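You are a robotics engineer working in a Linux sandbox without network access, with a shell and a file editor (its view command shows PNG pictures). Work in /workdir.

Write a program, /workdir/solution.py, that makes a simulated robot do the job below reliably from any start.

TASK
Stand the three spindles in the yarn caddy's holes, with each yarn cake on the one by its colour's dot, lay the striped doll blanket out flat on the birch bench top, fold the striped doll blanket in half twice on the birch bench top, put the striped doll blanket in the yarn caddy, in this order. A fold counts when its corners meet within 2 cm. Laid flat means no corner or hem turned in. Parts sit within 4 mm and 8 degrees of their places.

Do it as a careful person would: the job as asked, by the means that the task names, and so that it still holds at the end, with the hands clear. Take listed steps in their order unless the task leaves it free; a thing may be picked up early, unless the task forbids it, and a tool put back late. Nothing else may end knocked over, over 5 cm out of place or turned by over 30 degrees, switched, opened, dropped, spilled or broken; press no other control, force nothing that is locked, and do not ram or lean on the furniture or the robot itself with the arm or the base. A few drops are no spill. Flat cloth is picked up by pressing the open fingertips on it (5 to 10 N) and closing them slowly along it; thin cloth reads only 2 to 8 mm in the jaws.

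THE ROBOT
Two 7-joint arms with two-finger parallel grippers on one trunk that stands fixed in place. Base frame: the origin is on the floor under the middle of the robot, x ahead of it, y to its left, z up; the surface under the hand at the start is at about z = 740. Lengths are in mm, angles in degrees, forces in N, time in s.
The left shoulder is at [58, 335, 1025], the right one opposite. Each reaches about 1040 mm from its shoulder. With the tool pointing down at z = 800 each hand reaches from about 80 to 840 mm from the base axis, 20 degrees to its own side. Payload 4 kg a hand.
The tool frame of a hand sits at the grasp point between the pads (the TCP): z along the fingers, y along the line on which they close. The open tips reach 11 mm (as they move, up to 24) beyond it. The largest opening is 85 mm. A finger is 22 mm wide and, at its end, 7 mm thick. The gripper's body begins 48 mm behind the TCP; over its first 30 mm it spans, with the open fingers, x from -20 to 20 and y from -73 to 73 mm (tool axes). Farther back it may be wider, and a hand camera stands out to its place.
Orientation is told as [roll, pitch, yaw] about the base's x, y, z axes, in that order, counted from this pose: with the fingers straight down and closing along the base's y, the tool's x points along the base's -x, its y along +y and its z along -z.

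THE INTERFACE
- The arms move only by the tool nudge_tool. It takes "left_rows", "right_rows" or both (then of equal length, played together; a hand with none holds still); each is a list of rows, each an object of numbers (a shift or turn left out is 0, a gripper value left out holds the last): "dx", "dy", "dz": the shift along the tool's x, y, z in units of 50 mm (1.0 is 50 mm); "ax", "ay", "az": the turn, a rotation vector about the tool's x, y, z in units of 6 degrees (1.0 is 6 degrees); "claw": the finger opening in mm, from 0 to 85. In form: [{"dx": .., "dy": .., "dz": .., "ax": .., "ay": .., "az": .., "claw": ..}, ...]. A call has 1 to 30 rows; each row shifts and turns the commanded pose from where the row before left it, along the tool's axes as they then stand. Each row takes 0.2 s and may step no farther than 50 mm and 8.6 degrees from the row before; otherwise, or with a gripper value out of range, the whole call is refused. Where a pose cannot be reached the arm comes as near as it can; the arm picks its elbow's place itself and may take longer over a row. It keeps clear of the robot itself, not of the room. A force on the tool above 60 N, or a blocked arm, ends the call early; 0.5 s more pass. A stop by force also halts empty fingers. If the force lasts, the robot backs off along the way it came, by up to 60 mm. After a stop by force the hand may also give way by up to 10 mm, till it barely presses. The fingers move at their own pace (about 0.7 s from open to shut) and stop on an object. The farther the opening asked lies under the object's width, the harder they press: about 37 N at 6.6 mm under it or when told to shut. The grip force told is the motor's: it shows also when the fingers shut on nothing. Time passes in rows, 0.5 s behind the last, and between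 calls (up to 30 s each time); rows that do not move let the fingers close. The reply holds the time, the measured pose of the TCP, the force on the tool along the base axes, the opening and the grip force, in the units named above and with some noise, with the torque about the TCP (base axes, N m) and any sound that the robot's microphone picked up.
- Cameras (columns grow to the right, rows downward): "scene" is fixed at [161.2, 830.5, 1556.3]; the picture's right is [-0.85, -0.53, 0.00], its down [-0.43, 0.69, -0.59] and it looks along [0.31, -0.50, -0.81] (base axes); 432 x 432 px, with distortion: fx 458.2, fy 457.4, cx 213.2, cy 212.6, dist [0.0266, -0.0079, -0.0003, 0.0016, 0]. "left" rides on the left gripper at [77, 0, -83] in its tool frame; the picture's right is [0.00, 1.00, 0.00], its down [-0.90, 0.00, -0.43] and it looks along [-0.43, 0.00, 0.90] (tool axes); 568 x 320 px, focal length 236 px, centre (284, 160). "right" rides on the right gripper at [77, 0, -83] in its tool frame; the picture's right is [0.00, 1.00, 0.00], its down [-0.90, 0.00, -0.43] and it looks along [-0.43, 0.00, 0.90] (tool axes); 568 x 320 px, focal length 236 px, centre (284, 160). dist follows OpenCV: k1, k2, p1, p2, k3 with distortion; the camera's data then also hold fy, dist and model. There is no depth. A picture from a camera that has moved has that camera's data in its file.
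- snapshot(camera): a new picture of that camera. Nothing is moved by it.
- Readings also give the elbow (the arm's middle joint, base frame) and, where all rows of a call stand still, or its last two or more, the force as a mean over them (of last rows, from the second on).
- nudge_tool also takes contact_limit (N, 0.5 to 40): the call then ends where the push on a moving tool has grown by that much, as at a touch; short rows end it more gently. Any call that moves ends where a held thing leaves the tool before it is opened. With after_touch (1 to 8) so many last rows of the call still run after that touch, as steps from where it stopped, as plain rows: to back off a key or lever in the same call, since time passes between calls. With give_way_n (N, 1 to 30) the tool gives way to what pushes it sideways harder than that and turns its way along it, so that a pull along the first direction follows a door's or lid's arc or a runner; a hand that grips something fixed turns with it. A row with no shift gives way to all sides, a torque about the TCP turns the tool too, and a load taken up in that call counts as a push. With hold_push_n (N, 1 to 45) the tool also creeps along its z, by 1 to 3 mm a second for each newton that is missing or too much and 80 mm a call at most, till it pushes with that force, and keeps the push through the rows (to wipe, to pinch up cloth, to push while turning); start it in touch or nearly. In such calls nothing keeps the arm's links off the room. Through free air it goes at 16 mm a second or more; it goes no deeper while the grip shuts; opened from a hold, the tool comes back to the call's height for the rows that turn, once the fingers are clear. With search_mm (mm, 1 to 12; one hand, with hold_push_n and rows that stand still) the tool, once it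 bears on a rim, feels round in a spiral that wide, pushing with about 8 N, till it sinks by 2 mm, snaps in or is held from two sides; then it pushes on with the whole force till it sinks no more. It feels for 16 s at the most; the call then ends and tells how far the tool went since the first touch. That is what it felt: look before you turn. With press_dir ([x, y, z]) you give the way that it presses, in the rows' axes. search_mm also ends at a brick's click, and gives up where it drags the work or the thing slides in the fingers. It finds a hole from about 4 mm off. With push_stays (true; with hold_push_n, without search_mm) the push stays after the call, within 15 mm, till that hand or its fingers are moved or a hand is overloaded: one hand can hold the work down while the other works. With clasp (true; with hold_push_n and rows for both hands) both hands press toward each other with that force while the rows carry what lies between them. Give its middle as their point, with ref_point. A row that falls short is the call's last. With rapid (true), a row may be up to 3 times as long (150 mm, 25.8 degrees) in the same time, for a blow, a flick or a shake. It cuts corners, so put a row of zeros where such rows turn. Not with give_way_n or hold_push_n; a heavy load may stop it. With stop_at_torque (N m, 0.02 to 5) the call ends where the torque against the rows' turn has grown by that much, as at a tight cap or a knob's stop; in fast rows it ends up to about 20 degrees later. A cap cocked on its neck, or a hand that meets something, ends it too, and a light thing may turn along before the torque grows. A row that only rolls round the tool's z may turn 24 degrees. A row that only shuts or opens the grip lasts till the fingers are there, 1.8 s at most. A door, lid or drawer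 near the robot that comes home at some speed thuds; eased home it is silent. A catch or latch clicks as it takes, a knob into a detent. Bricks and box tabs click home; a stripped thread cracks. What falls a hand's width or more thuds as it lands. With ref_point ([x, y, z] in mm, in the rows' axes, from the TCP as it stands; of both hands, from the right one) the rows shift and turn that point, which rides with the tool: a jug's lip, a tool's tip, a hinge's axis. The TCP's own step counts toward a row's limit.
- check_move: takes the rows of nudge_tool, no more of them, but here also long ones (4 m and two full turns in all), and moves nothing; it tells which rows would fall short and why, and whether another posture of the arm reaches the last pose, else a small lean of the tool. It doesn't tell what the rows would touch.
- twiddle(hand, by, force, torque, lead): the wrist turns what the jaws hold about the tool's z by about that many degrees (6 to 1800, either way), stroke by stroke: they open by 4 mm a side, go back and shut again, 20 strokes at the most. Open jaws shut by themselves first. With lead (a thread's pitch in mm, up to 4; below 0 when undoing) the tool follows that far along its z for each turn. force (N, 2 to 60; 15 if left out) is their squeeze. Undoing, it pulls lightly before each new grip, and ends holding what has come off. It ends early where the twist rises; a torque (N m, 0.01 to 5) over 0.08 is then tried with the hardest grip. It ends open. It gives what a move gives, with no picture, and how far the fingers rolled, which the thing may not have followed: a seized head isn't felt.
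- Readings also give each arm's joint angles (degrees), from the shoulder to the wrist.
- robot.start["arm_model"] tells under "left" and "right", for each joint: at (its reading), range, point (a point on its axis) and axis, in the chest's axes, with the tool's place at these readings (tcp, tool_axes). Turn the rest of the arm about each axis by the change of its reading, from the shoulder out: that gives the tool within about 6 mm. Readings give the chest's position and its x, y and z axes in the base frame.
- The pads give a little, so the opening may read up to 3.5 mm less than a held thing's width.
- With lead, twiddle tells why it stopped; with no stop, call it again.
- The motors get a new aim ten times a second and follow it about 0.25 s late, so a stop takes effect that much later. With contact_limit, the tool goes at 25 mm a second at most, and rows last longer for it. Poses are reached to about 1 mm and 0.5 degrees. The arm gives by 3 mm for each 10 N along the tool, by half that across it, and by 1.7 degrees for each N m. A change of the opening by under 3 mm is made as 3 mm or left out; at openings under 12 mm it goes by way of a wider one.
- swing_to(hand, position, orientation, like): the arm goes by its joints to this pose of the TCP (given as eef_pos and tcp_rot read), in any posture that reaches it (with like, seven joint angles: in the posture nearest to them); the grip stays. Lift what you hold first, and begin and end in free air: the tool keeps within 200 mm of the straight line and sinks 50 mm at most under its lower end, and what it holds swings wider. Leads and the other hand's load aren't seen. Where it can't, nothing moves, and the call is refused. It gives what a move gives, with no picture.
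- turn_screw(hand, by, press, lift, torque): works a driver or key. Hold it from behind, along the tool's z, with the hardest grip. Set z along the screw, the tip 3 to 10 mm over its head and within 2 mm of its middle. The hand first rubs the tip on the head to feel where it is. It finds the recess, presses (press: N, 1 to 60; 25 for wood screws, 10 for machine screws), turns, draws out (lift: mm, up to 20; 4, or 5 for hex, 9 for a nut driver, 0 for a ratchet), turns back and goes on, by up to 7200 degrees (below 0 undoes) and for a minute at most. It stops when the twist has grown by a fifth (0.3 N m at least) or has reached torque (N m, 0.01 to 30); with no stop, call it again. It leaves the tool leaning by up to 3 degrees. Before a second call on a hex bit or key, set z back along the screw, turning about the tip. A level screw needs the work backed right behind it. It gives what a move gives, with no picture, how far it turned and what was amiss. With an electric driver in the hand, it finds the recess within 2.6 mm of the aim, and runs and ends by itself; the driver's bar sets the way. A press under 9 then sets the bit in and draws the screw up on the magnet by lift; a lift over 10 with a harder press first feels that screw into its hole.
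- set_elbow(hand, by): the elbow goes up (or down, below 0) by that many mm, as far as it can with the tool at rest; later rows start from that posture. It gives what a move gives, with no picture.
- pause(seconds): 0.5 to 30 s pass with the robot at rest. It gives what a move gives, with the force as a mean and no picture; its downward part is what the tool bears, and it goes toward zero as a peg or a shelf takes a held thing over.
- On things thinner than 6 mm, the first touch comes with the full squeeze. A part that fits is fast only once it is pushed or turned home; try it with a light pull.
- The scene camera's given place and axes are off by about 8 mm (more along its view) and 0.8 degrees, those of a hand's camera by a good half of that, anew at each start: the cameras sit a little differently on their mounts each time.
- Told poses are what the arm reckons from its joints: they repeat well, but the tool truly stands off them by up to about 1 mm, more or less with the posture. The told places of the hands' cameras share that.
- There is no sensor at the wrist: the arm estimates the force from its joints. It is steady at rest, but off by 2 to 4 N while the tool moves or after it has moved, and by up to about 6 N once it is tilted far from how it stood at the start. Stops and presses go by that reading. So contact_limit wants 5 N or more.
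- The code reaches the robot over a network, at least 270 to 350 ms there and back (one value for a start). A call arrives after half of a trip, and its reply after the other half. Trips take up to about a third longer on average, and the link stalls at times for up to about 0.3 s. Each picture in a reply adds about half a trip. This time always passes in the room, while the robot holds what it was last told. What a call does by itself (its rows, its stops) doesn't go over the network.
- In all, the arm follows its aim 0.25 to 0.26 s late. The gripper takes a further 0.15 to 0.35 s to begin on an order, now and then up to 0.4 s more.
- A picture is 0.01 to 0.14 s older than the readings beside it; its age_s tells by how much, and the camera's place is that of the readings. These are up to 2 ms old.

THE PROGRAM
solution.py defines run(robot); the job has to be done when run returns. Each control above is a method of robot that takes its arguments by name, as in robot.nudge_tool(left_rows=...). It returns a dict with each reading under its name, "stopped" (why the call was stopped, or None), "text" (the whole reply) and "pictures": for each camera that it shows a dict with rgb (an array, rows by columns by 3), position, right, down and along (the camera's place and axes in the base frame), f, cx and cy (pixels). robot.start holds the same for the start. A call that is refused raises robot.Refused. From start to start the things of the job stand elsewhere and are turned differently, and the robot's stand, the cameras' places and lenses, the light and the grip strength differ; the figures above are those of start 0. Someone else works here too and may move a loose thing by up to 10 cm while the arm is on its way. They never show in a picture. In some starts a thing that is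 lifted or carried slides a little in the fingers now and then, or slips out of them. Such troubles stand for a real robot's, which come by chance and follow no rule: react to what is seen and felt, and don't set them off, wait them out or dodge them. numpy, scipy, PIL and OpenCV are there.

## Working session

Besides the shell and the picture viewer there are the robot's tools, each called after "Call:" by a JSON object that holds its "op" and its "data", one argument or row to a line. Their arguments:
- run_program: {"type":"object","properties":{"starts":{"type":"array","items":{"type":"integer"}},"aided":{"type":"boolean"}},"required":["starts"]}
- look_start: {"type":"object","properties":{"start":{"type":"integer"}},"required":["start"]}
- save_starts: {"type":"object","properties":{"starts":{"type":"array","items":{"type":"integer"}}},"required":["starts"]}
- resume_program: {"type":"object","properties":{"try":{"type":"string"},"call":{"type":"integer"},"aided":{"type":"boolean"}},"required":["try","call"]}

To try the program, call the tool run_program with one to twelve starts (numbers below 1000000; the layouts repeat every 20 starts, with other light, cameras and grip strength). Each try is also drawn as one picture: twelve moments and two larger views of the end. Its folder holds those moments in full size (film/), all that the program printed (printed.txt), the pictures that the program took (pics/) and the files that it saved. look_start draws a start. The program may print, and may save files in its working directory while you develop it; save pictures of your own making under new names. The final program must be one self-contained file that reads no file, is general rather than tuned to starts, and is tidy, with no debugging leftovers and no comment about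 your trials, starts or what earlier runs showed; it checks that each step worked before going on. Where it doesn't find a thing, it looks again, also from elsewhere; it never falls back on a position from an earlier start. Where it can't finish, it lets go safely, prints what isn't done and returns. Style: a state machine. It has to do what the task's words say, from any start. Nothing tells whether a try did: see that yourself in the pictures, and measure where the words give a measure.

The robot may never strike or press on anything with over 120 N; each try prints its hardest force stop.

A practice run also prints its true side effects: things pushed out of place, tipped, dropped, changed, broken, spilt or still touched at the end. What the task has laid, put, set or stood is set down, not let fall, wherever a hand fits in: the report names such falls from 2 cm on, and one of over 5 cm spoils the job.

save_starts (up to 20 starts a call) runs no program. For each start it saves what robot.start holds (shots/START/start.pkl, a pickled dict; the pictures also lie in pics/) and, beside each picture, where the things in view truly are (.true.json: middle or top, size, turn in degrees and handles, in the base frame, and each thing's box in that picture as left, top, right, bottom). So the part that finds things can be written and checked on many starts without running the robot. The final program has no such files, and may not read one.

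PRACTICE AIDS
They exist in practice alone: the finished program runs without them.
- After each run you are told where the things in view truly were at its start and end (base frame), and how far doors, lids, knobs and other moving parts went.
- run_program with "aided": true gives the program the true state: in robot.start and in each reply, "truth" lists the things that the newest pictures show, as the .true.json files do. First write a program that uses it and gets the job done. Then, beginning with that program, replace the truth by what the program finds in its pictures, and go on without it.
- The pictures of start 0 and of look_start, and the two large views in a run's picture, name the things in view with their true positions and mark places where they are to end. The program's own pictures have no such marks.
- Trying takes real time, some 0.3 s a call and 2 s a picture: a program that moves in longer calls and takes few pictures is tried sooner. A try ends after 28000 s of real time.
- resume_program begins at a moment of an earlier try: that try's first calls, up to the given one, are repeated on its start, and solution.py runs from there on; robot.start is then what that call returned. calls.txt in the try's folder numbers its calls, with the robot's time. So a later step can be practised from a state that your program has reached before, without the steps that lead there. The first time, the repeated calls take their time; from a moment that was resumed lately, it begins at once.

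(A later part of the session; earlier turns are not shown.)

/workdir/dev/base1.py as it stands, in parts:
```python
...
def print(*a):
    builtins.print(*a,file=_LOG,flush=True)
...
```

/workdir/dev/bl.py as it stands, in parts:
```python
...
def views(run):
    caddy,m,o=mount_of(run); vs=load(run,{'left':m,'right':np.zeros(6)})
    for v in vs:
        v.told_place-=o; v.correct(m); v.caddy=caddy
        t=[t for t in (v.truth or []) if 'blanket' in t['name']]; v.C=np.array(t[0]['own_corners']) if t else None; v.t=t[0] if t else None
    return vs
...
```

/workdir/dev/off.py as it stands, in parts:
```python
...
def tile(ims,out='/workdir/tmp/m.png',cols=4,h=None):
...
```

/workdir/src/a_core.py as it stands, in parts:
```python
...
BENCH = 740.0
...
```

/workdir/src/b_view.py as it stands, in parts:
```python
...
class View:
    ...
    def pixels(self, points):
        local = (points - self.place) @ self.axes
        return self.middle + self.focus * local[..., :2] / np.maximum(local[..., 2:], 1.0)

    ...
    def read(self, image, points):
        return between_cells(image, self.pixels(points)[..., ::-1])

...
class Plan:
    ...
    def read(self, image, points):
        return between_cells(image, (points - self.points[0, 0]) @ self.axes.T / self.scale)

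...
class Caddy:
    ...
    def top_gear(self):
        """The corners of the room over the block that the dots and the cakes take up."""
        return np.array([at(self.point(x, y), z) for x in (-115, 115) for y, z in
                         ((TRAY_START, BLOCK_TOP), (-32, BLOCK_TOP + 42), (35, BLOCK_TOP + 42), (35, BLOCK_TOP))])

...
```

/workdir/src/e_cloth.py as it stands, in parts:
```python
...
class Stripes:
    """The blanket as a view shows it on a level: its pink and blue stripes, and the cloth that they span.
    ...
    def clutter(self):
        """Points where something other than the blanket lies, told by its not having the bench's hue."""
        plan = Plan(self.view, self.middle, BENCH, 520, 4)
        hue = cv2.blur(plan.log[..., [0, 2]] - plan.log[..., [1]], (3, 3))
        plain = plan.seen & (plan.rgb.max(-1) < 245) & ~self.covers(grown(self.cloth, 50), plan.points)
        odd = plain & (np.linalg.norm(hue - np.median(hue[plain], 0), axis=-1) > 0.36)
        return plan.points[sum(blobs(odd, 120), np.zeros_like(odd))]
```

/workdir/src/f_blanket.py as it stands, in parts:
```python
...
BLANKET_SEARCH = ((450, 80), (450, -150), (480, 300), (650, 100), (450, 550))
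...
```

```bash
cd /workdir; cat src/d_caddy.py; cat src/z_dev.py; cat dev/r3.py dev/lay.py dev/mk.sh dev/lg.sh dev/bl.py dev/off.py
```

```text
# ---------------------------------------------------------------- setting up the caddy

SURVEYS = ((450, 500), (450, 250), (600, 700), (300, 700), (650, 400))
HAND = 'left'
SPINDLE_TILT, SPINDLE_OPENING = 10.0, 34.0
CAKE_OPENING = 74.0


class CaddyWork:
    """The states that stand the spindles in their holes and put the cakes on them."""

    def __init__(self, body, eyes):
        self.body, self.eyes = body, eyes
        self.caddy = None
        self.spindle_in = [False] * 3
        self.cake_on = [False] * 3
        self.spindles, self.cakes = [], {}
        self.held = None

    def find(self):
        """Find the caddy and, on its marks, how the camera sits."""
        for middle in SURVEYS:
            view = self.eyes.look_at(HAND, at(middle, BLOCK_TOP), 430)
            caddy = find_caddy(view, middle, 380)
            if caddy:
                break
        else:
            raise Setback('the caddy does not show')
        sightings = []
        for twist, distance in ((135, 200), (70, 250), (-70, 200), (-135, 250)):
            view = self.eyes.look_at(HAND, at(caddy.point(0, -18), BLOCK_TOP), distance, twist)
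            seen = find_caddy(view, caddy.origin, 160)
            if seen:
                sightings.append((view, read_marks(view, seen)))
        if sum(len(marks) >= 4 for _, marks in sightings) < 3:
            raise Setback("the caddy's marks do not show well")
        self.eyes.align([view for view, _ in sightings])
        self.caddy, mount, miss = fit_caddy(caddy, sightings, np.zeros(6))
        log('caddy', self.caddy.origin, round(self.caddy.angle, 1), 'mount', mount, 'miss %.2f' % miss, 'offset', self.eyes.offset)  #DBG
        if miss > 0.6:
            raise Setback('the views of the caddy disagree')
        self.eyes.mount[HAND] = mount
        return self.inspect

    def track(self, view):
        """Follow the caddy, should it have been moved.  Returns whether its marks show."""
        marks = read_marks(view, self.caddy)
        if len(marks) < 2:
            return False
        caddy, _, miss = fit_caddy(self.caddy, [(view, marks)])
        moved = max(norm(caddy.hole(index) - self.caddy.hole(index)) for index in range(3))
        log('   track', len(marks), 'moved %.1f miss %.2f' % (moved, miss))  #DBG
        if miss < 1.5 and moved > 2.5:
            self.caddy = caddy
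        return miss < 1.5

    def inspect(self):
        """Look over the caddy and choose what comes next."""
        if all(self.cake_on):
            return None
        view = self.eyes.look_at(HAND, at(self.caddy.point(0, -125), TRAY_FLOOR), 390)
        if not self.track(view):
            return self.find
        middle = self.caddy.point(0, -150)
        self.spindles = lying_spindles(view, middle, 260, self.caddy.floor_at)
        self.cakes = {}
        for colour, done in zip(self.caddy.colours, self.cake_on):
            top = None if done else upright_cake(view, colour, middle, 260, self.caddy.floor_at)
            if top is not None:
                self.cakes[colour] = top
        log('inspect', self.spindles, self.cakes)  #DBG
        return self.pick_cake if all(self.spindle_in) else self.pick_spindle

    def obstacles(self, without=None):
        """Points on the caddy and on the things in and around it, but for the thing at one place."""
        things = [(top, column(top, CAKE_RADIUS, top[2] - CAKE_HEIGHT, top[2])) for top in self.cakes.values()]
        things += [(middle, rod(middle, angle)) for middle, angle in self.spindles]
        for index in range(3):
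            hole = self.caddy.hole(index)
            if self.spindle_in[index]:
                things.append((hole, column(hole, SPINDLE_RADIUS, BLOCK_TOP, SPINDLE_TOP)))
            if self.cake_on[index]:
                things.append((hole, column(hole, CAKE_RADIUS, BLOCK_TOP, BLOCK_TOP + CAKE_HEIGHT)))
        return np.vstack([self.caddy.solid()]
                         + [points for place, points in things if without is None or norm(place[:2] - without[:2]) > 6])

    # ---- spindles

    @staticmethod
    def spindle_grasp(middle, angle):
        """The pose that takes a lying spindle near its head, and the place of its tenon's end in the tool's frame."""
        axis = at(toward(angle), 0)
        lowest = np.array([11.0, 0.0, tip_reach(2 * SPINDLE_RADIUS)])
        tool = holding(lowest, middle - 34 * axis - (SPINDLE_RADIUS - 0.6) * UP, angle + 180, -SPINDLE_TILT)
        return tool, (middle + SPINDLE_LENGTH / 2 * axis - tool[:3]) @ axes_of(tool)

    def plan_spindle(self):
        """The spindle, hole and heading that leave the arm and the hand the most room."""
        chain, choices = self.body.chain[HAND], []
        for middle, angle in self.spindles:
            grasp, end = self.spindle_grasp(middle, angle)
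            room = hand_clearance(grasp, SPINDLE_OPENING, self.obstacles(middle))
            if room > 1 and chain.ease(grasp) > 1:
                choices.append((min(room, 8) + chain.ease(grasp) / 4, middle, angle, grasp, end))
        if not choices:
            raise Setback('no spindle can be taken')
        _, middle, angle, grasp, end = max(choices, key=lambda choice: choice[0])
        grasp = self.body.unwound(HAND, grasp)
        empty = [index for index in range(3) if not self.spindle_in[index]]
        plans, points = [], self.obstacles(middle)
        for index, heading in itertools.product(empty, range(0, 360, 10)):
            hole = self.caddy.hole(index)
            seat = holding(end, at(hole, BLOCK_TOP - TENON_LENGTH), heading, 90 - SPINDLE_TILT)
            room = hand_clearance(seat, SPINDLE_OPENING, points)
            ease = chain.ease(seat) if room > 3 else -30
            if ease > 3:
                behind = sum((self.caddy.hole(other) - hole) @ toward(heading) < -20 for other in empty)
                turn = abs(wrap(chain.twist(seat)) - chain.twist(grasp))
                plans.append((min(ease, 18) + min(room, 12) + 4 * behind - turn / 30, index, heading, seat))
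        for _, index, heading, seat in sorted(plans, key=lambda plan: -plan[0]):
            if self.body.route_ease(HAND, at_height(grasp, 900), at_height(seat, 900), 900) > 1:
                log('plan spindle', middle, 'hole', index, 'heading', heading, 'score', _, 'ease', chain.ease(grasp), chain.ease(seat), 'room', hand_clearance(seat, SPINDLE_OPENING, points))  #DBG
                return middle, angle, index, heading
        raise Setback('no hole can be reached with a spindle')

    def pick_spindle(self):
        body = self.body
        middle, angle, index, heading = self.plan_spindle()
        grasp, _ = self.spindle_grasp(middle, angle)
        body.travel(HAND, shifted(grasp, at(35 * toward(angle), 80)), opening=85)
        fit = fit_spindle(self.eyes.look(HAND), middle, angle)
        if fit is None or abs(wrap(fit[1] - angle)) > 10:
            raise Setback('the spindle is not where it was seen')
        grasp, end = self.spindle_grasp(*fit)
        body.go(HAND, np.r_[shifted(grasp, 45 * UP), SPINDLE_OPENING])
        body.go(HAND, shifted(grasp, 6 * UP), contact_limit=12)
        body.settle(HAND, grasp)
        body.grip(0, HAND)
        log('TRUTH', truth('caddy spindle'))  #DBG
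        self.held = index, heading, end
        body.go(HAND, shifted(grasp, 50 * UP))
        if abs(body.opening(HAND) - 10) > 3:
            raise Setback('the fingers hold no spindle')
        self.eyes.look(HAND)  #DBG
        return self.stand_spindle

    def stand_spindle(self):
        body = self.body
        index, heading, end = self.held

        def over_hole(height):
            return holding(end, at(self.caddy.hole(index), BLOCK_TOP + height), heading, 90 - SPINDLE_TILT)

        body.travel(HAND, shifted(over_hole(70), at(-60 * toward(heading), 0)), 905)
        self.track(self.eyes.look(HAND))
        body.go(HAND, over_hole(70), over_hole(5))
        body.settle(HAND, over_hole(3))
        self.eyes.look(HAND)  #DBG
        self.seat(over_hole(-TENON_LENGTH))
        self.eyes.look(HAND)  #DBG
        body.grip(SPINDLE_OPENING, HAND)
        body.go(HAND, over_hole(20), np.r_[shifted(over_hole(50), at(-70 * toward(heading), 0)), 85])
        self.spindle_in[index] = spindle_stands(self.eyes.look(HAND), self.caddy.hole(index))
        log('TRUTH', self.spindle_in, self.caddy.hole(index), truth('caddy spindle'))  #DBG
        return self.inspect

    def seat(self, goal):
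        """Lower what is held until it is home; where it meets a rim, feel round for the way in."""
        body = self.body
        body.move({HAND: [goal]}, pace=1.5, contact_limit=8)
        if body.measured(HAND)[2] > goal[2] + 3:
            down = (-UP @ axes_of(goal)).tolist()
            body.reading = body.robot.nudge_tool(**{f'{HAND}_rows': [{}] * 5}, hold_push_n=10, search_mm=5, press_dir=down)
            body.follow(HAND)
            log(body.reading['text'][-500:])  #DBG
        log('   seat', body.measured(HAND) - goal)  #DBG

    # ---- cakes

    def plan_cake(self):
        """The cake, the way to take it and the heading to set it down with that leave the most room."""
        chain, plans = self.body.chain[HAND], []
        index = next((index for index, colour in enumerate(self.caddy.colours) if colour in self.cakes), None)
        if index is None:
            raise Setback('no cake shows')
        top, hole = self.cakes[self.caddy.colours[index]], self.caddy.hole(index)
        twist = chain.twist(self.body.aim[HAND])

        def options(place, tilt, without):
            points = self.obstacles(without)
            for heading in range(0, 360, 15):
                tool = pose(place - 5 * UP, heading, tilt)
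                room = hand_clearance(tool, CAKE_OPENING, points)
                ease = min(chain.ease(tool), chain.ease(at_height(tool, 910))) if room > 2 else -30
                if ease > 3:
                    yield min(ease, 16) + 2 * min(room, 8), wrap(chain.twist(tool)), heading

        for tilt in (0, -12, 12, -24):
            for take, put in itertools.product(options(top, tilt, top), options(at(hole, BLOCK_TOP + CAKE_HEIGHT), tilt, hole)):
                turns = abs(take[1] - twist) / 40 + abs(put[1] - take[1]) / 15
                plans.append((take[0] + put[0] - turns - abs(tilt) / 2, tilt, take[2], put[2]))
            if plans and max(plans)[0] > 54:
                break
        if not plans:
            raise Setback('the cake cannot be taken')
        log('plan cake', index, max(plans))  #DBG
        return index, *max(plans)[1:]

    def pick_cake(self):
        body = self.body
        index, tilt, heading, put_heading = self.plan_cake()
        colour = self.caddy.colours[index]
        body.travel(HAND, pose(self.cakes[colour] + at(-35 * toward(heading), 75), heading, tilt), opening=85)
        top = cake_core(self.eyes.look(HAND), colour, self.cakes[colour], 8)
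        if top is None:
            raise Setback('the cake is not where it was seen')
        grasp = pose(top - 5 * UP, heading, tilt)
        body.go(HAND, np.r_[shifted(grasp, 40 * UP), CAKE_OPENING])
        body.go(HAND, shifted(grasp, 3 * UP), contact_limit=12)
        body.settle(HAND, grasp)
        body.grip(40, HAND)
        self.held = index, put_heading, tilt, 5 * UP @ axes_of(grasp)
        log('  core', cake_core(self.eyes.look(HAND), colour, top, 8), top)  #DBG
        body.go(HAND, shifted(grasp, 50 * UP))
        if abs(body.opening(HAND) - 52) > 6:
            raise Setback('the fingers hold no cake')
        del self.cakes[colour]
        return self.thread_cake

    def thread_cake(self):
        body = self.body
        index, heading, tilt, top = self.held

        def over_hole(bottom):
            return holding(top, at(self.caddy.hole(index), bottom + CAKE_HEIGHT), heading, tilt)

        body.travel(HAND, over_hole(SPINDLE_TOP + 15), SPINDLE_TOP + 15 + CAKE_HEIGHT)
        body.settle(HAND, over_hole(SPINDLE_TOP + 3))
        view = self.eyes.look(HAND)
        log('  core', cake_core(view, self.caddy.colours[index], at(self.caddy.hole(index), SPINDLE_TOP + 3 + CAKE_HEIGHT), 8), self.caddy.hole(index))  #DBG
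        self.seat(over_hole(BLOCK_TOP))
        body.grip(CAKE_OPENING, HAND)
        body.go(HAND, over_hole(SPINDLE_TOP), np.r_[shifted(over_hole(SPINDLE_TOP + 20), at(-40 * toward(heading), 0)), 85])
        self.cake_on[index] = cake_sits(self.eyes.look(HAND), self.caddy.hole(index), self.caddy.colours[index])
        log('TRUTH', self.cake_on, self.caddy.hole(index), truth('yarn cake'))  #DBG
        return self.inspect




# ======== development only
import time as _time, pickle as _pickle, builtins as _b
np.set_printoptions(precision=1, suppress=True, linewidth=220)
_LOG = open('log.txt', 'w')
def log(*a):
    _b.print(*a, file=_LOG, flush=True)
class _Proxy:
    def __init__(s, r):
        s._r = r; s.Refused = r.Refused; s.start = dict(r.start); s.n = 0; s.t0 = _time.time(); s.last = r.start; s.truth = r.start.get('truth'); s.shots = []
        if 'left_eef_pos' not in s.start: s.start.update(r.pause(seconds=0.5)); s.last = s.start
        s.start.setdefault('arm_model', _ARM); s.start.setdefault('chest position', [0, 0, 1024.7])
    def __getattr__(s, name):
        def call(**kw):
            t = _time.time()
            try: out = getattr(s._r, name)(**kw)
            except s._r.Refused as e:
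                log('   !! refused', name, str(e)[:200]); raise
            s.n += 1
            if 'truth' in out: s.truth = out['truth']
            if 'left_eef_pos' in out:
                s.last = out
                hs = [h for h in HANDS if h + '_rows' in kw or kw.get('hand') == h] or ['left']
                for h in hs:
                    ax = Rotation.from_euler('xyz', out[h + '_tcp_rot'], degrees=True).as_matrix() @ TOLD_ZERO
                    log('   #%d %s %s' % (s.n, name[:5], h[0]), pose_from(out[h + '_eef_pos'], ax), 'F', np.array(out[h + '_force']), 'o', out[h + '_opening'], round(out[h + '_finger_force']),
                        'q', np.round(out[h + '_joint angles']).astype(int), 't%.0f/%.0f' % (out['t'], _time.time() - s.t0), (out['stopped'] or '')[:150], 'SHORT' if 'out of reach' in out['text'] else '',
                        *[l[:200] for l in out['text'].split('\n') if 'sound' in l.lower() or 'heard' in l.lower()])
            elif name == 'snapshot':
                log('   #%d snap %s' % (s.n, kw['camera']))
                c = kw['camera']
                s.shots.append(dict(n=s.n, camera=c, truth=out.get('truth'), **{k: s.last.get(c + '_' + k) for k in ('eef_pos', 'tcp_rot', 'opening')}))
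                _pickle.dump(s.shots, open('shots.pkl', 'wb'))
            return out
        return call
_run = run
def run(robot):
    global PX
    PX = _Proxy(robot)
    try: _run(PX)
    except Exception:
        import traceback; log(traceback.format_exc()); _b.print(traceback.format_exc()[-600:])
def truth(name):
    return [t if 'blanket' in name else (t['centre'], t['yaw'], t['tilt']) for t in (PX.truth or []) if t['name'] == name and 'centre' in t]
_ARM = {'left': {'at': [-17.81, 12.12, 21.39, 85.73, -4.41, 82.93, -140.68], 'range': [[-175.0, 175.0], [-126.0, 126.0], [-175.0, 175.0], [2.0, 145.0], [-175.0, 175.0], [-117.0, 117.0], [-175.0, 175.0]], 'point': [[60.0, 330.0, -128.4], [58.4, 335.1, 0.0], [98.5, 354.7, 205.7], [144.5, 363.3, 410.9], [308.6, 489.3, 384.9], [390.0, 555.8, 372.0], [390.2, 555.8, 204.5]], 'axis': [[0.0, 0.0, -1.0], [-0.3058, 0.9521, 0.0], [0.1999, 0.0642, 0.9777], [-0.6243, 0.7774, 0.0766], [0.7679, 0.6287, -0.1223], [-0.6335, 0.7738, 0.0003], [0.0004, 0.0007, -1.0]], 'slides': [False, False, False, False, False, False, False], 'tcp': [390.3, 555.9, 62.5], 'tool_axes': [[-1.0, 0.0003, -0.0004], [0.0003, 1.0, 0.0007], [0.0004, 0.0007, -1.0]]}, 'right': {'at': [53.64, 29.46, 1.87, 76.62, -0.92, 74.01, 128.25], 'range': [[-175.0, 175.0], [-126.0, 126.0], [-175.0, 175.0], [2.0, 145.0], [-175.0, 175.0], [-117.0, 117.0], [-175.0, 175.0]], 'point': [[60.0, -330.0, -128.4], [64.3, -333.2, 0.0], [130.8, -253.7, 183.2], [187.1, -166.4, 366.3], [306.1, -5.2, 308.5], [369.0, 74.8, 279.2], [368.8, 74.7, 111.7]], 'axis': [[0.0, 0.0, 1.0], [-0.8053, 0.5928, 0.0], [-0.2915, -0.396, -0.8707], [-0.788, 0.6154, -0.0161], [-0.595, -0.7546, 0.2767], [-0.7854, 0.619, -0.0007], [0.0002, 0.0014, 1.0]], 'slides': [False, False, False, False, False, False, False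], 'tcp': [368.8, 74.5, -30.3], 'tool_axes': [[-1.0, -0.0002, 0.0002], [-0.0002, 1.0, -0.0014], [-0.0002, -0.0014, -1.0]]}}
def run(robot):
    body = Body(robot); eyes = Eyes(body); work = CaddyWork(body, eyes); bw = BlanketWork(body, eyes, work)
    L = layout(); k = [1, 2, 3, 5, 6, 7, 8, 10, 11, 12, 13, 17].index(L)
    body.park('right'); work.find()
    state = bw.survey; n = 0
    while state != bw.stow and n < 14:
        log('STATE', state.__name__); n += 1
        try: state = state()
        except Setback as e:
            log('SETBACK', e); bw.let_go(); state = bw.survey
    if state != bw.stow: return
    for j in range(4):
        kind = ['diag46', 'diag58', 'sidemid', 'side40', 'hemmid', 'hem35'][(k + j * (1 if k < 6 else 5)) % 6]
        C = corners('before'); c = bw.corners
        side = int(np.argmin(np.linalg.norm(c[0] - C[:, :2].mean(0), axis=1)))
        k0 = c[0, side]; u = unit(c[0, 1 - side] - k0); n = unit(c[1, side] - k0)
        edge, out, length, bite = {'diag46': (k0 + 2 * (u + n), -u - n, 215, 46), 'diag58': (k0 + 2 * (u + n), -u - n, 215, 58), 'sidemid': (k0 + 80 * n, -u, 143, 50),
                                   'side40': (k0 + 40 * n, -u, 165, 50), 'hemmid': (k0 + 68 * u, -n, 170, 46), 'hem35': (k0 + 35 * u, -n, 180, 46)}[kind]
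        log('VARIANT', kind)
        nip = Nip('left', edge, out, 1, bite, PACKET_THICKNESS)
        try:
            bw.pinch([nip]); log('OPEN', body.opening('left'), body.told('left', 'finger_force'), body.told('left', 'force'))
            def held(*sz): return [nip.pose(s, z, 12) for s, z in sz]
            body.go('left', *held((bite + 5, 45), (bite + 40, 105), (length - 15, length + 10)), pace=25); corners('carried'); PX.snapshot(camera='scene')
            log('OPEN', body.opening('left'))
            body.go('left', *held((length - 15, length - bite + 20), (length - 45, length - bite - 5), (bite + 15, 45), (bite - 10, 6)), pace=25)
            body.grip(50, 'left'); bw.way_down = {}
            body.go('left', *held((bite - 30, 31), (bite - 30, 110)), pace=25)
        except Setback as e:
            log('SETBACK', e); bw.let_go()
        if bw.survey() != bw.stow: break
_LAY = np.array([[402.0, 552.0], [523.0, 506.0], [507.0, 618.0], [451.0, 430.0], [543.0, 541.0], [446.0, 404.0], [443.0, 621.0], [497.0, 607.0], [487.0, 428.0], [346.0, 404.0], [477.0, 448.0], [390.0, 425.0], [385.0, 526.0], [484.0, 517.0], [458.0, 474.0], [498.0, 452.0], [479.0, 493.0], [472.0, 537.0], [440.0, 425.0], [440.0, 475.0]])
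def layout():
    c = [t for t in PX.start['truth'] if t['name'] == 'yarn caddy' and 'centre' in t][0]['centre']
    return int(np.linalg.norm(_LAY - c[:2], axis=1).argmin())
def corners(tag=''):
    t = truth('striped doll blanket')
    if not t:
        log('CLOTH', tag, 'unseen'); return None
    t = t[0]; C = np.array(t['own_corners'])
    D = np.linalg.norm(C[:, None] - C[None], axis=2); D2 = np.linalg.norm(C[:, None, :2] - C[None, :, :2], axis=2)
    log('CLOTH', tag, C.astype(int).tolist(), 'open', t['lies_open'], 'top', t['top_z'], 'spread %.1f/%.1f' % (D.max(), D2.max()))
    return C
cat src/[a-w]_*.py dev/lay.py dev/$1 src/z_dev.py > solution.py; python3 -m py_compile solution.py
#!/bin/bash
# usage: lg.sh rundir [grep -v pattern]
sed -e 's/\.0\b//g' -e 's/  */ /g' -e 's/\[ /[/g' -e 's/ \]/]/g' -e 's/array//g' -e 's/np.float64//g' -e 's/\(\.[0-9][0-9]\)[0-9]*/\1/g' $1/log.txt | grep -v "${2:-snap\|spindle?\|cake?}" | cut -c1-${W:-200}
exec(open('/workdir/dev/off.py').read())
import re
def mount_of(run):
    l=[x for x in open(run+'/log.txt') if x.startswith('caddy ')][-1]
    nums=lambda s:[float(x) for x in re.findall(r'-?\d+\.?\d*',s)]
    a=nums(l[:l.index('mount')]); m=np.array(nums(l[l.index('mount'):l.index('miss')])); o=np.array(nums(l[l.index('offset'):]))
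    return Caddy(a[:2],a[2],('pink','cream','blue')),m,o
def views(run):
    caddy,m,o=mount_of(run); vs=load(run,{'left':m,'right':np.zeros(6)})
    for v in vs:
        v.told_place-=o; v.correct(m); v.caddy=caddy
        t=[t for t in (v.truth or []) if 'blanket' in t['name']]; v.C=np.array(t[0]['own_corners']) if t else None; v.t=t[0] if t else None
    return vs
def px(plan,p,k=1): 
    c=(np.asarray(p)[:2]-plan.points[0,0])@plan.axes.T/plan.scale*k
    return int(round(c[1])),int(round(c[0]))
import pickle,json,glob,time,sys,os
for _f in sorted(glob.glob('/workdir/src/[a-y]_*.py')): exec(open(_f).read())
np.set_printoptions(precision=1,suppress=True,linewidth=200)
def log(*a): pass
def load(run,mount=None):
    shots=pickle.load(open(run+'/shots.pkl','rb')); files=[f for f in sorted(glob.glob(run+'/pics/*.png')) if '/000_' not in f]
    files=files[-len(shots):]
    out=[]
    for s,f in zip(shots,files):
        d=json.load(open(f[:-4]+'.json')); d['rgb']=cv2.imread(f)[...,::-1]
        if s['camera']=='scene': continue
        ax=Rotation.from_euler('xyz',s['tcp_rot'],degrees=True).as_matrix()@TOLD_ZERO
        v=View(d,pose_from(s['eef_pos'],ax),s['opening'],np.zeros(6) if mount is None else mount[s['camera']]); v.file=f; v.hand=s['camera']; v.truth=s['truth']; v.n=s['n']; out.append(v)
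    return out
def tile(ims,out='/workdir/tmp/m.png',cols=4,h=None):
    ims=[np.clip(i,0,255).astype(np.uint8) for i in ims]
    ims=[np.dstack([i]*3) if i.ndim==2 else i for i in ims]
    if h: ims=[cv2.resize(i,(int(i.shape[1]*h/i.shape[0]),h),interpolation=cv2.INTER_AREA if h<i.shape[0] else cv2.INTER_LINEAR) for i in ims]
    H=max(i.shape[0] for i in ims); W=max(i.shape[1] for i in ims); R=-(-len(ims)//cols)
    M=np.zeros((R*H,cols*W,3),np.uint8)
    for k,i in enumerate(ims): M[k//cols*H:k//cols*H+i.shape[0],k%cols*W:k%cols*W+i.shape[1]]=i
    cv2.imwrite(out,M[...,::-1])
```

```bash
cd /workdir; for s in 1 3 11 13 17; do echo "=== $s"; W=190 dev/lg.sh runs/023_start$s '^ #\|moved?' | grep -v "^caddy\|CLOTH pinched\|CLOTH hang"; done
```

```text
=== 1
STATE survey
survey [380.5 88.5] True [235]
CLOTH [[412, 102, 743], [412, 210, 743], [352, 186, 758], [327, -6, 743]] open 0.26 top 812 spread 232.1/232.1
STATE spread
 lane 60 45
 hold [('left', ([328.1, 152.5]), 57), ('right', ([316.8, 5.6]), -56)] 154
STATE survey
survey [522. 53.] True [261, 243]
CLOTH [[338, -47, 743], [375, 202, 743], [707, 167, 744], [667, -98, 743]] open 0.96 top 766 spread 426.6/426.6
 shape 1 across [332.8 332.2 339.4] along [266.8 253.4 275.6] cut [3.3 3.7 3.7 3.5] filled 0.81
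STATE spread
 lane 60 45
 hold [('right', ([672.8, -52.9]), -101), ('left', ([700.6, 124.5]), 84)] 180
STATE survey
survey [507. 68.] True [265, 261]
CLOTH [[337, -59, 743], [345, 214, 744], [678, 192, 743], [674, -77, 743]] open 0.99 top 749 spread 439.2/439.2
 shape 1 across [334. 330.5 334.9] along [268.8 271.9 280.] cut [2. 2.7 3.1 1.6] filled 0.81
SHAPE 1 [[672, -76], [677, 192], [338, -59], [347, 212]]
STATE fold_once
STATE survey
survey [426.1 68.9] True [278]
CLOTH [[340, -62, 743], [346, 214, 744], [346, 209, 749], [337, -69, 752]] open 0.52 top 754 spread 283.3/283.1
 shape 2 across [167.2 166.2 169.6] along [279.3 277. 280.3] cut [1.9 1.8 3.2 1.9] filled 0.85
SHAPE 2 [[338, -69], [346, 210], [505, -72], [513, 205]]
STATE fold_twice
STATE survey
survey [426.4 -3.7] True [190]
CLOTH [[340, -60, 743], [338, -58, 757], [344, -79, 752], [337, -67, 748]] open 0.27 top 773 spread 22.4/21.8
 shape 3 across [166.2 168.1 168.9] along [149.7 133.1 151.] cut [8.5 3.6 2.3 4.8] filled 0.83
SHAPE 3 [[338, -76], [344, 73], [504, -75], [511, 58]]
CLOTH before [[340, -60, 743], [338, -58, 757], [344, -79, 752], [337, -67, 748]] open 0.27 top 773 spread 22.4/21.8
VARIANT diag46
OPEN 7.6 32.7 [-2.1 2.8 14.8]
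CLOTH carried [[471, 65, 967], [462, 58, 996], [478, 48, 986], [469, 60, 977]] open 0.12 top 996 spread 31.2/18.9
OPEN 6.9
survey [414.4 -4.2] True [152]
CLOTH [[347, -57, 743], [338, -67, 757], [344, -83, 748], [340, -67, 748]] open 0.27 top 774 spread 26.6/26.2
 shape 3 across [159.5 168. 169.9] along [147.3 134. 152.9] cut [8.9 2.9 4.3 5.] filled 0.74
 shape 2 across [161.5 172. 173.] along [150.8 136. 154.9] cut [9.1 3.6 4.3 5.] filled 0.75
=== 3
STATE survey
survey [381.5 -12.5] True [235]
CLOTH [[412, 1, 743], [412, 110, 743], [352, 86, 758], [327, -106, 743]] open 0.26 top 812 spread 232.1/232.1
STATE spread
 lane 60 45
 hold [('left', ([328.8, 51.]), 56), ('right', ([316.4, -95.8]), -57)] 154
STATE survey
survey [517. 54.] True [263, 262]
CLOTH [[337, -65, 743], [365, 205, 743], [694, 179, 743], [675, -93, 743]] open 0.98 top 752 spread 432.4/432.4
 shape 1 across [336.3 331.3 338.2] along [268. 269.3 275.] cut [2.4 0.9 2.5 4.1] filled 0.79
STATE spread
 lane 60 45
 hold [('right', ([678. , -48.5]), -97), ('left', ([691.9, 132.7]), 87)] 182
STATE survey
survey [504. 50.5] True [270, 265]
CLOTH [[339, -90, 743], [332, 189, 745], [670, 194, 743], [675, -78, 743]] open 1 top 749 spread 436.1/436.1
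 shape 1 across [335.2 335.3 336.9] along [272.1 276.1 277.] cut [2.3 2.1 2.7 1.8] filled 0.80
STATE spread
 lane 60 45
 hold [('left', ([336. , 141.5]), -270), ('right', ([339. , -47.2]), -88)] 189
STATE survey
survey [520. 66.] True [269, 263]
CLOTH [[682, -74, 743], [693, 195, 743], [355, 210, 743], [348, -68, 748]] open 1 top 748 spread 433.8/433.8
 shape 1 across [335.1 336.8 339.1] along [269. 277.1 278.3] cut [2.8 1.9 2.1 2.8] filled 0.79
STATE spread
 lane 60 45
 hold [('left', ([355. , 162.3]), 88), ('right', ([351. , -25.5]), 268)] 188
STATE survey
survey [522.5 71.5] True [266, 261]
CLOTH [[344, -53, 743], [367, 222, 743], [700, 193, 743], [680, -74, 744]] open 1 top 750 spread 432.7/432.7
 shape 1 across [337.3 334.6 339.9] along [267.4 273. 277.5] cut [2. 3.6 2.4 1.4] filled 0.79
STATE spread
 lane 60 45
 hold [('left', ([365.8, 174.8]), 85), ('right', ([348.5, -9.2]), 266)] 185
STATE survey
survey [516.5 67.] True [271, 268]
CLOTH [[677, -77, 743], [691, 198, 743], [356, 215, 743], [341, -63, 743]] open 1 top 747 spread 436.6/436.6
 shape 1 across [338.7 335.6 341.1] along [273.1 276.8 278.4] cut [3.1 2.1 2.3 2.3] filled 0.80
SHAPE 1 [[681, -78], [692, 195], [342, -64], [357, 212]]
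STATE fold_once
STATE survey
survey [433.2 68.2] True [317]
CLOTH [[349, -71, 751], [349, 204, 753], [358, 216, 743], [343, -62, 743]] open 0.53 top 757 spread 287.3/287.1
 shape 2 across [165. 168. 172.1] along [283. 278.3 283.4] cut [4.6 8.2 2.9 1.4] filled 0.81
SHAPE 2 [[347, -73], [352, 210], [512, -73], [520, 205]]
STATE fold_twice
=== 11
STATE survey
survey [381. -10.5] True [237]
CLOTH [[412, 1, 743], [412, 110, 743], [352, 86, 758], [327, -106, 743]] open 0.26 top 812 spread 232.1/232.1
STATE spread
 lane 60 45
 hold [('left', ([328.6, 54.6]), 56), ('right', ([316., -94.]), -56)] 156
STATE survey
survey [514. 49.5] True [264, 265]
CLOTH [[345, -80, 743], [353, 193, 743], [686, 176, 743], [674, -96, 743]] open 0.98 top 748 spread 431.9/431.9
 shape 1 across [330. 335.7 339.5] along [270.7 270. 273.9] cut [3.7 2. 2. 4.] filled 0.83
SHAPE 1 [[342, -78], [352, 193], [672, -95], [687, 175]]
STATE fold_once
STATE survey
survey [429.5 51.3] True [276]
CLOTH [[344, -80, 743], [355, 196, 743], [348, 189, 751], [341, -87, 753]] open 0.52 top 755 spread 283.5/283.3
 shape 2 across [163.8 169. 170.1] along [279.7 279.2 280.6] cut [1. 4. 2.3 1.4] filled 0.86
SHAPE 2 [[340, -86], [349, 193], [504, -91], [518, 188]]
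STATE fold_twice
STATE survey
survey [427.2 -14.4] True [141]
CLOTH [[344, -80, 743], [341, -71, 760], [338, -84, 753], [340, -87, 748]] open 0.27 top 778 spread 20/16
 shape 3 across [163.9 166.7 169.8] along [142.9 132.3 143.9] cut [3.3 1.9 2.2 3.1] filled 0.85
SHAPE 3 [[338, -84], [346, 59], [502, -88], [512, 44]]
CLOTH before [[344, -80, 743], [341, -71, 760], [338, -84, 753], [340, -87, 748]] open 0.27 top 778 spread 20/16
VARIANT sidemid
OPEN 13.2 34.3 [-0.8 -5.7 11.9]
CLOTH carried [[367, 4, 883], [354, 26, 928], [356, 5, 904], [361, 1, 894]] open 0.12 top 938 spread 51.7/26
OPEN 12
survey [426.2 -36.4] True [137]
CLOTH [[352, -105, 743], [346, -90, 758], [342, -104, 753], [349, -111, 749]] open 0.25 top 772 spread 23/21.2
 shape 3 across [164. 164.9 166.1] along [138.1 134.6 139.8] cut [5.6 2.3 9.1 4.] filled 0.86
SHAPE 3 [[343, -106], [341, 32], [507, -101], [506, 33]]
CLOTH before [[352, -105, 743], [346, -90, 758], [342, -104, 753], [349, -111, 749]] open 0.25 top 772 spread 23/21.2
VARIANT diag58
OPEN 10.4 33.8 [-2.6 -1. 11.8]
CLOTH carried [[482, 29, 968], [462, 29, 1008], [474, 32, 976], [481, 27, 973]] open 0.13 top 1008 spread 44.7/20
OPEN 9.6
survey [421.2 -30.9] True [173]
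CLOTH [[374, -95, 743], [349, -92, 772], [357, -101, 753], [371, -95, 748]] open 0.25 top 774 spread 38.4/25.2
 shape 3 across [160.9 168.1 169.5] along [141.2 120.5 145.5] cut [10.1 3.3 4.3 4.5] filled 0.81
 shape 2 across [163.8 171.2 172.5] along [143.6 122.7 147.8] cut [10.2 3.1 4.5 4.6] filled 0.82
=== 13
STATE survey
survey [431. 143.] True [237]
CLOTH [[462, 151, 743], [462, 260, 743], [402, 236, 758], [377, 44, 743]] open 0.26 top 812 spread 232.1/232.1
STATE spread
 lane 125 45
 hold [('left', ([380.5, 202.5]), 58), ('right', ([367.6, 54.]), -55)] 156
STATE survey
survey [526. 112.5] True [266, 252]
CLOTH [[346, 1, 743], [369, 259, 743], [703, 240, 743], [680, -32, 743]] open 0.98 top 759 spread 429.6/429.6
 shape 1 across [336.8 333.6 339.1] along [260.1 271.5 273.8] cut [2.7 1.4 2.9 3.9] filled 0.86
STATE spread
 lane 110 45
 hold [('right', ([685.4, 10.1]), -98), ('left', ([701.5, 194.2]), 86)] 185
STATE survey
survey [502.5 112.] True [271, 265]
CLOTH [[335, -24, 743], [333, 254, 746], [667, 245, 743], [670, -26, 743]] open 1 top 747 spread 438.2/438.1
 shape 1 across [337. 334.1 338.] along [270. 277. 280.2] cut [1.4 2.8 3.6 2.] filled 0.86
SHAPE 1 [[672, -27], [669, 243], [335, -25], [335, 252]]
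STATE fold_once
STATE survey
survey [421.4 110.6] True [278]
CLOTH [[338, -25, 743], [335, 253, 746], [336, 249, 754], [337, -28, 753]] open 0.52 top 754 spread 281.1/281
 shape 2 across [167. 167. 169.4] along [278.1 278. 279.6] cut [1.4 1.6 2.3 2.] filled 0.88
SHAPE 2 [[338, -30], [337, 248], [505, -27], [504, 251]]
STATE fold_twice
STATE survey
survey [422.7 41.4] True [141]
CLOTH [[338, -24, 743], [338, -15, 759], [340, -31, 752], [336, -27, 748]] open 0.27 top 774 spread 18.4/16.1
 shape 3 across [166.2 165.9 166.8] along [142.1 133.7 143.2] cut [3.6 1.5 2.7 3.4] filled 0.87
SHAPE 3 [[338, -30], [338, 112], [504, -23], [504, 110]]
CLOTH before [[338, -24, 743], [338, -15, 759], [340, -31, 752], [336, -27, 748]] open 0.27 top 774 spread 18.4/16.1
VARIANT hemmid
OPEN 13.1 35.8 [-4.9 0.8 19.3]
CLOTH carried [[451, 1, 913], [465, -7, 952], [452, -11, 927], [446, 0, 918]] open 0.11 top 966 spread 42.2/20.2
OPEN 12.4
survey [422.2 41.9] True [135]
CLOTH [[348, -19, 742], [339, -13, 757], [341, -29, 750], [342, -27, 745]] open 0.25 top 774 spread 18.7/16.1
 shape 3 across [162.9 165. 166.6] along [138. 132.4 142.8] cut [4. 2.7 2.2 5.9] filled 0.81
SHAPE 3 [[340, -30], [338, 108], [503, -19], [503, 113]]
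CLOTH before [[348, -19, 742], [339, -13, 757], [341, -29, 750], [342, -27, 745]] open 0.25 top 774 spread 18.7/16.1
VARIANT side40
OPEN 14 33.2 [-1. -4.9 16.3]
CLOTH carried [[345, 103, 919], [340, 111, 955], [342, 94, 930], [342, 96, 925]] open 0.13 top 956 spread 37.2/17.1
OPEN 12.4
survey [414.7 46.4] True [138]
CLOTH [[355, -18, 743], [341, -16, 756], [347, -30, 748], [348, -29, 743]] open 0.23 top 784 spread 19.7/15.2
 shape 3 across [144.1 159. 159.] along [137.4 117.3 151.] cut [7.2 2.9 2.2 6.4] filled 0.78
 shape 2 across [146.1 161. 161.] along [140.2 123.3 153.9] cut [7.2 3.1 2.2 9.2] filled 0.79
=== 17
STATE survey
survey [382. 138.] True [237]
CLOTH [[412, 152, 743], [412, 260, 743], [352, 236, 758], [327, 44, 743]] open 0.26 top 812 spread 232.1/232.1
STATE spread
 lane 60 45
 hold [('left', ([328.9, 202.6]), 57), ('right', ([318.5, 53.8]), -56)] 156
STATE survey
survey [524. 49.5] True [219, 197, 59]
CLOTH [[345, -69, 743], [365, 187, 743], [698, 173, 743], [652, -16, 798]] open 0.9 top 798 spread 428/428
 shape 1 across [339.5 333.2 338.4] along [224.3 259.1 271.5] cut [1.5 4.2 1.9 2.8] filled 0.72
STATE spread
 lane 60 45
 hold [('right', ([686.5, -7.2]), -93), ('left', ([697.1, 130.3]), 89)] 138
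STATE survey
survey [499.5 52.5] True [272, 196]
CLOTH [[322, -81, 743], [340, 197, 746], [673, 168, 743], [618, 9, 748]] open 0.92 top 771 spread 430.4/430.4
 shape 1 across [340.5 335.4 338.8] along [215.5 277.9 278.9] cut [12.4 3.2 2.5 1.5] filled 0.67
STATE spread
 lane 90 45
 hold [('left', ([338.4, 151.6]), 85), ('right', ([328. , -38.9]), 266)] 191
STATE survey
survey [512.5 86.] True [300, 269]
CLOTH [[679, -48, 743], [680, 228, 743], [344, 224, 746], [358, -38, 742]] open 1 top 751 spread 431.5/431.5
 shape 1 across [338.8 337.9 340.1] along [276. 277.9 282.9] cut [3.7 2.7 13. 2.4] filled 0.82
STATE spread
 lane 85 45
 hold [('left', ([343.6, 177.6]), 88), ('right', ([350.7, -40.4]), -62)] 219
STATE survey
survey [521. 92.5] True [269, 271]
CLOTH [[350, -43, 743], [351, 234, 743], [688, 232, 743], [683, -42, 755]] open 1 top 755 spread 435.7/435.7
 shape 1 across [339. 338. 341.] along [277. 277. 279.] cut [2. 3.2 2.2 2.2] filled 0.83
SHAPE 1 [[691, -46], [690, 231], [352, -45], [352, 232]]
STATE fold_once
STATE survey
survey [438.6 88.2] True [322]
CLOTH [[351, -44, 743], [356, 235, 743], [355, 222, 753], [360, -51, 747]] open 0.52 top 756 spread 286.1/286
 shape 2 across [167.4 167. 177.7] along [285.1 279.2 286.8] cut [9.3 3. 2.5 1.] filled 0.85
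SHAPE 2 [[356, -55], [355, 230], [523, -50], [522, 230]]
STATE fold_twice
STATE survey
survey [441.7 21.2] True [176, 151]
CLOTH [[351, -41, 743], [357, -42, 758], [358, -45, 753], [360, -49, 748]] open 0.27 top 775 spread 16.2/12
 shape 3 across [174. 171.1 174.6] along [140.1 136. 141.5] cut [8.5 2.1 3.8 5.5] filled 0.85
SHAPE 3 [[354, -49], [353, 91], [528, -44], [524, 92]]
CLOTH before [[351, -41, 743], [357, -42, 758], [358, -45, 753], [360, -49, 748]] open 0.27 top 775 spread 16.2/12
VARIANT hem35
OPEN 12.5 24.9 [-4.1 1.4 13.4]
CLOTH carried [[500, -33, 928], [502, -35, 972], [504, -40, 965], [498, -44, 955]] open 0.12 top 972 spread 44.1/11.2
OPEN 10.9
survey [445.2 13.7] True [170, 141]
CLOTH [[372, -36, 742], [354, -41, 771], [357, -46, 764], [361, -50, 758]] open 0.26 top 776 spread 34.5/18.7
 shape 3 across [164.4 171. 172.1] along [137.1 127.1 142.5] cut [6.5 2.9 3.2 5.] filled 0.82
 shape 2 across [167.2 173.9 175.1] along [139.7 129.1 145.6] cut [6.6 3.3 3.8 4.9] filled 0.83
```

```bash
cd /workdir; for s in 2 5 6 10; do echo "=== $s"; W=170 dev/lg.sh runs/023_start$s '^ #\|moved?' | grep -v "^caddy\|CLOTH pinched\|CLOTH hang\|STATE survey\|^survey"; done
```

```text
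=== 2
CLOTH [[462, 152, 743], [462, 260, 743], [402, 236, 758], [377, 44, 743]] open 0.26 top 812 spread 232.1/232.1
STATE spread
 lane 70 45
 hold [('left', ([379.8, 203.5]), 58), ('right', ([367.1, 55.9]), -55)] 155
CLOTH [[332, -64, 743], [347, 209, 743], [682, 180, 743], [610, -49, 797]] open 0.97 top 797 spread 426.7/426.7
 shape 1 across [336.3 336.2 340.4] along [250.9 271. 276.4] cut [17.3 4.1 3.2 2.] filled 0.84
STATE spread
 lane 85 45
 hold [('right', ([644.7, -63.3]), 26), ('left', ([679.4, 136.1]), 85)] 210
CLOTH [[386, -110, 743], [327, 153, 745], [662, 201, 743], [681, -71, 743]] open 0.93 top 794 spread 418.9/418.9
 shape 1 across [306.8 335.8 337.1] along [275.8 265.1 288.9] cut [8.7 1.7 5.5 1.5] filled 0.83
STATE spread
 lane 60 45
 hold [('left', ([336.8, 109.3]), -260), ('right', ([373.7, -67.6]), -71)] 182
CLOTH [[661, -77, 766], [678, 191, 743], [338, 177, 743], [389, -83, 743]] open 0.88 top 793 spread 411.6/410.9
 shape 1 across [328.2 337.3 342.3] along [256.9 273.8 287.8] cut [16.3 2. 10.8 2.2] filled 0.73
STATE spread
 lane 60 45
 hold [('right', ([685.3, -43.8]), -107), ('left', ([676.5, 146.7]), 89)] 195
CLOTH [[650, -77, 770], [680, 195, 743], [341, 208, 743], [345, -71, 743]] open 0.96 top 800 spread 427.8/427.8
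 shape 1 across [328.2 335.5 339.6] along [279.5 276.6 284.9] cut [2.3 1.8 5.5 0.8] filled 0.84
STATE spread
 lane 60 45
 hold [('right', ([668.7, -43.7]), -97), ('left', ([673.6, 150.9]), 86)] 196
CLOTH [[652, -72, 765], [673, 199, 743], [334, 206, 743], [345, -73, 743]] open 0.95 top 804 spread 426.1/426.1
 shape 1 across [326. 337. 341.3] along [277. 277.1 282.8] cut [2.8 2.2 5. 1.4] filled 0.83
STATE spread
 lane 60 45
 hold [('right', ([667.1, -35.4]), -101), ('left', ([669.4, 155.4]), 87)] 193
CLOTH [[648, -72, 769], [672, 195, 743], [333, 205, 743], [339, -73, 744]] open 0.96 top 801 spread 427.5/427.4
 shape 1 across [328.5 336.8 342.6] along [275.7 278.4 282.4] cut [1.5 2. 5.6 1.3] filled 0.83
SHAPE 1 [[663, -80], [671, 195], [335, -74], [334, 204]]
STATE fold_once
SETBACK a move ended early: stopped in row 4 (right hand): the held thing left the tool; the commanded pose is now the measured one
=== 5
CLOTH [[412, 2, 743], [412, 110, 743], [352, 86, 758], [327, -106, 743]] open 0.26 top 812 spread 232.1/232.1
STATE spread
 lane 35 45
 hold [('left', ([328. , 53.1]), 57), ('right', ([315.8, -94.5]), -57)] 155
CLOTH [[337, -81, 743], [373, 195, 744], [703, 154, 743], [674, -109, 743]] open 0.99 top 748 spread 434.9/434.9
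 shape 1 across [335.6 332.4 337.1] along [263.8 274.5 280.] cut [2.8 3.6 2.3 0.8] filled 0.79
STATE spread
 lane 35 45
 hold [('left', ([369.5, 149.6]), 82), ('right', ([342.9, -36.3]), 262)] 188
CLOTH [[681, -103, 743], [685, 172, 743], [348, 181, 743], [343, -97, 743]] open 1 top 746 spread 437.7/437.7
STATE spread
 lane 35 45
 hold [('left', ([347.3, 136.7]), 88), ('right', ([345. , -52.1]), -89)] 189
CLOTH [[370, -107, 743], [373, 172, 743], [680, 171, 743], [680, -104, 744]] open 0.98 top 750 spread 416.4/416.4
 shape 1 across [322.3 322.2 324.1] along [274. 281. 282.1] cut [1.5 4.3 2. 2.8] filled 0.82
STATE spread
 lane 35 45
 hold [('right', ([676.5, -61.1]), -89), ('left', ([678.5, 126.6]), 88)] 188
CLOTH [[366, -126, 743], [355, 151, 743], [662, 168, 743], [679, -104, 743]] open 0.95 top 756 spread 417.2/417.2
 shape 1 across [319.1 322.4 327.9] along [270.3 286.3 287.8] cut [1.5 2.3 2. 4.3] filled 0.78
STATE spread
 lane 35 45
 hold [('right', ([672.2, -60.3]), -85), ('left', ([660.5, 122.9]), 90)] 184
CLOTH [[347, -105, 743], [352, 174, 744], [689, 169, 743], [684, -105, 743]] open 1 top 746 spread 438.2/438.2
STATE spread
 lane 35 45
 hold [('left', ([352.5, 129.6]), 88), ('right', ([348.2, -59.1]), 270)] 189
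CLOTH [[685, -104, 743], [691, 172, 743], [353, 178, 743], [348, -99, 743]] open 1 top 746 spread 437.1/437.1
STATE spread
 lane 35 45
 hold [('left', ([353., 134.]), 88), ('right', ([349. , -53.8]), 270)] 188
=== 6
CLOTH [[462, 152, 743], [462, 260, 743], [402, 236, 758], [377, 44, 743]] open 0.26 top 812 spread 232.1/232.1
STATE spread
 lane 60 45
 hold [('left', ([378.2, 202.2]), 57), ('right', ([365.4, 53.9]), -56)] 156
CLOTH [[339, -53, 743], [371, 218, 744], [702, 174, 743], [598, -8, 748]] open 0.94 top 766 spread 428.1/428.1
STATE spread
 lane 105 45
 hold [('left', ([366.6, 173.6]), 84), ('right', ([343.6, -9.7]), 262)] 185
CLOTH [[676, -30, 743], [681, 241, 743], [344, 248, 743], [340, -31, 743]] open 1 top 748 spread 436.2/436.2
 shape 1 across [338.9 336.4 341.] along [272. 277.3 278.5] cut [4.1 2.5 2.2 1.8] filled 0.82
SHAPE 1 [[677, -33], [681, 239], [338, -31], [345, 247]]
STATE fold_once
CLOTH [[344, -36, 751], [337, 239, 751], [348, 249, 743], [343, -30, 743]] open 0.51 top 757 spread 285.1/285
 shape 2 across [165.2 168.2 171.5] along [279.9 277.9 281.4] cut [1.9 6. 3.2 1.7] filled 0.82
SHAPE 2 [[342, -37], [337, 243], [507, -33], [505, 245]]
STATE fold_twice
CLOTH [[344, -36, 748], [342, -39, 753], [350, -26, 759], [343, -30, 743]] open 0.26 top 770 spread 17.9/15.3
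 shape 3 across [165.2 164.1 166.5] along [145. 131. 145.1] cut [2.8 3.7 2.2 2.2] filled 0.79
 shape 2 across [168.2 166.1 169.3] along [147. 133. 148.] cut [2.8 3.7 2.2 2.2] filled 0.79
STATE spread
 lane 70 45
 hold [('left', ([341.8, 80.7]), 268)] 0
CLOTH [[632, -51, 757], [640, -51, 754], [677, -36, 753], [547, 131, 743]] open 0.32 top 781 spread 211.9/211.6
STATE spread
 lane 95 45
 hold [('right', ([685. , 3.6]), -92), ('left', ([566. , 154.5]), 183)] 216
CLOTH [[610, 3, 749], [642, -8, 745], [689, 31, 745], [705, 181, 751]] open 0.38 top 782 spread 201.8/201.8
STATE spread
 lane 125 45
 hold [('left', ([684.7, 57.]), 95)] 0
=== 10
CLOTH [[462, 1, 743], [462, 110, 743], [402, 86, 758], [377, -106, 743]] open 0.26 top 812 spread 232.1/232.1
STATE spread
 lane 60 45
 hold [('left', ([378.1, 53.8]), 57), ('right', ([367. , -94.7]), -55)] 156
CLOTH [[337, -63, 743], [367, 212, 743], [697, 178, 743], [674, -87, 743]] open 0.99 top 747 spread 433.2/433.2
 shape 1 across [335.8 331.1 337.6] along [266.7 273.7 279.6] cut [2.8 3.1 2.7 1.5] filled 0.78
STATE spread
 lane 60 45
 hold [('left', ([362.3, 167.6]), 83), ('right', ([340.7, -18.]), 264)] 187
CLOTH [[673, -77, 743], [679, 195, 743], [342, 205, 743], [336, -73, 743]] open 1 top 746 spread 435.3/435.3
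 shape 1 across [338.1 336.4 340.8] along [271.3 276.2 279.2] cut [3.9 2.2 1. 1.9] filled 0.80
SHAPE 1 [[675, -75], [678, 196], [337, -72], [342, 204]]
STATE fold_once
CLOTH [[342, -81, 751], [339, 196, 754], [343, 204, 743], [340, -75, 743]] open 0.51 top 754 spread 285.1/285
 shape 2 across [164.2 168.2 168.6] along [281. 275.9 281.4] cut [2. 5.6 2.4 1.4] filled 0.80
SHAPE 2 [[342, -80], [338, 201], [506, -75], [506, 201]]
STATE fold_twice
CLOTH [[342, -81, 748], [343, -81, 753], [345, -69, 759], [340, -74, 743]] open 0.26 top 768 spread 17.5/12.4
 shape 3 across [163.1 165. 165.] along [143. 133. 143.] cut [2.8 2.2 2.8 2.2] filled 0.78
 shape 2 across [166.1 168. 168.] along [145. 135. 146.] cut [2.2 2.2 2.8 2.2] filled 0.78
STATE spread
 lane 60 45
 hold [('left', ([340.2, 39.1]), -88)] 0
CLOTH [[602, -59, 746], [626, -65, 746], [684, -46, 743], [546, -17, 760]] open 0.3 top 782 spread 142/141
STATE spread
 lane 60 45
 hold [('left', ([687.9, -18.2]), 77)] 0
CLOTH [[341, 103, 743], [361, -59, 743], [677, 51, 743], [467, 101, 761]] open 0.52 top 785 spread 340/340
STATE spread
 lane 60 45
 hold [('left', ([656.6, 71.1]), 131)] 0
```

```bash
cd /workdir; cat > tmp/v1.py <<'E'
exec(open('/workdir/dev/bl.py').read())
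ims=[]
for s in (2,6,7,12,17,5,13,10):
    vs=views(f'runs/023_start{s}')
    v=vs[5]
    st=Stripes(v,np.array(BLANKET_SEARCH[0],float),BENCH+6,v.caddy.top_gear())
    im=v.rgb.copy()
    pts=st.clutter()
    for p in v.pixels(np.c_[pts,np.full(len(pts),BENCH)]).astype(int): cv2.circle(im,tuple(p),1,(255,0,0),-1)
    ims.append(im); print(s,v.file,v.tool)
tile(ims,cols=2)
E
python3 tmp/v1.py
```

```text
2 runs/023_start2/pics/019_left.png [ 333.2   87.3 1069.1   -5.2   25.2    0.1]
6 runs/023_start6/pics/019_left.png [ 334.1   87.2 1069.5   -5.    25.1    0.1]
7 runs/023_start7/pics/019_left.png [ 335.    86.9 1069.7   -5.1   24.9   -0.2]
12 runs/023_start12/pics/019_left.png [ 335.6   86.1 1068.5   -4.9   25.2    0.3]
17 runs/023_start17/pics/019_left.png [ 334.9   87.  1069.    -4.9   25.3    0.3]
5 runs/023_start5/pics/020_left.png [ 337.2   86.6 1070.5   -4.7   25.2   -0.2]
13 runs/023_start13/pics/017_left.png [ 335.1   87.1 1068.6   -4.9   25.3    0.2]
10 runs/023_start10/pics/019_left.png [ 334.9   88.1 1069.1   -4.9   25.4    0. ]
```

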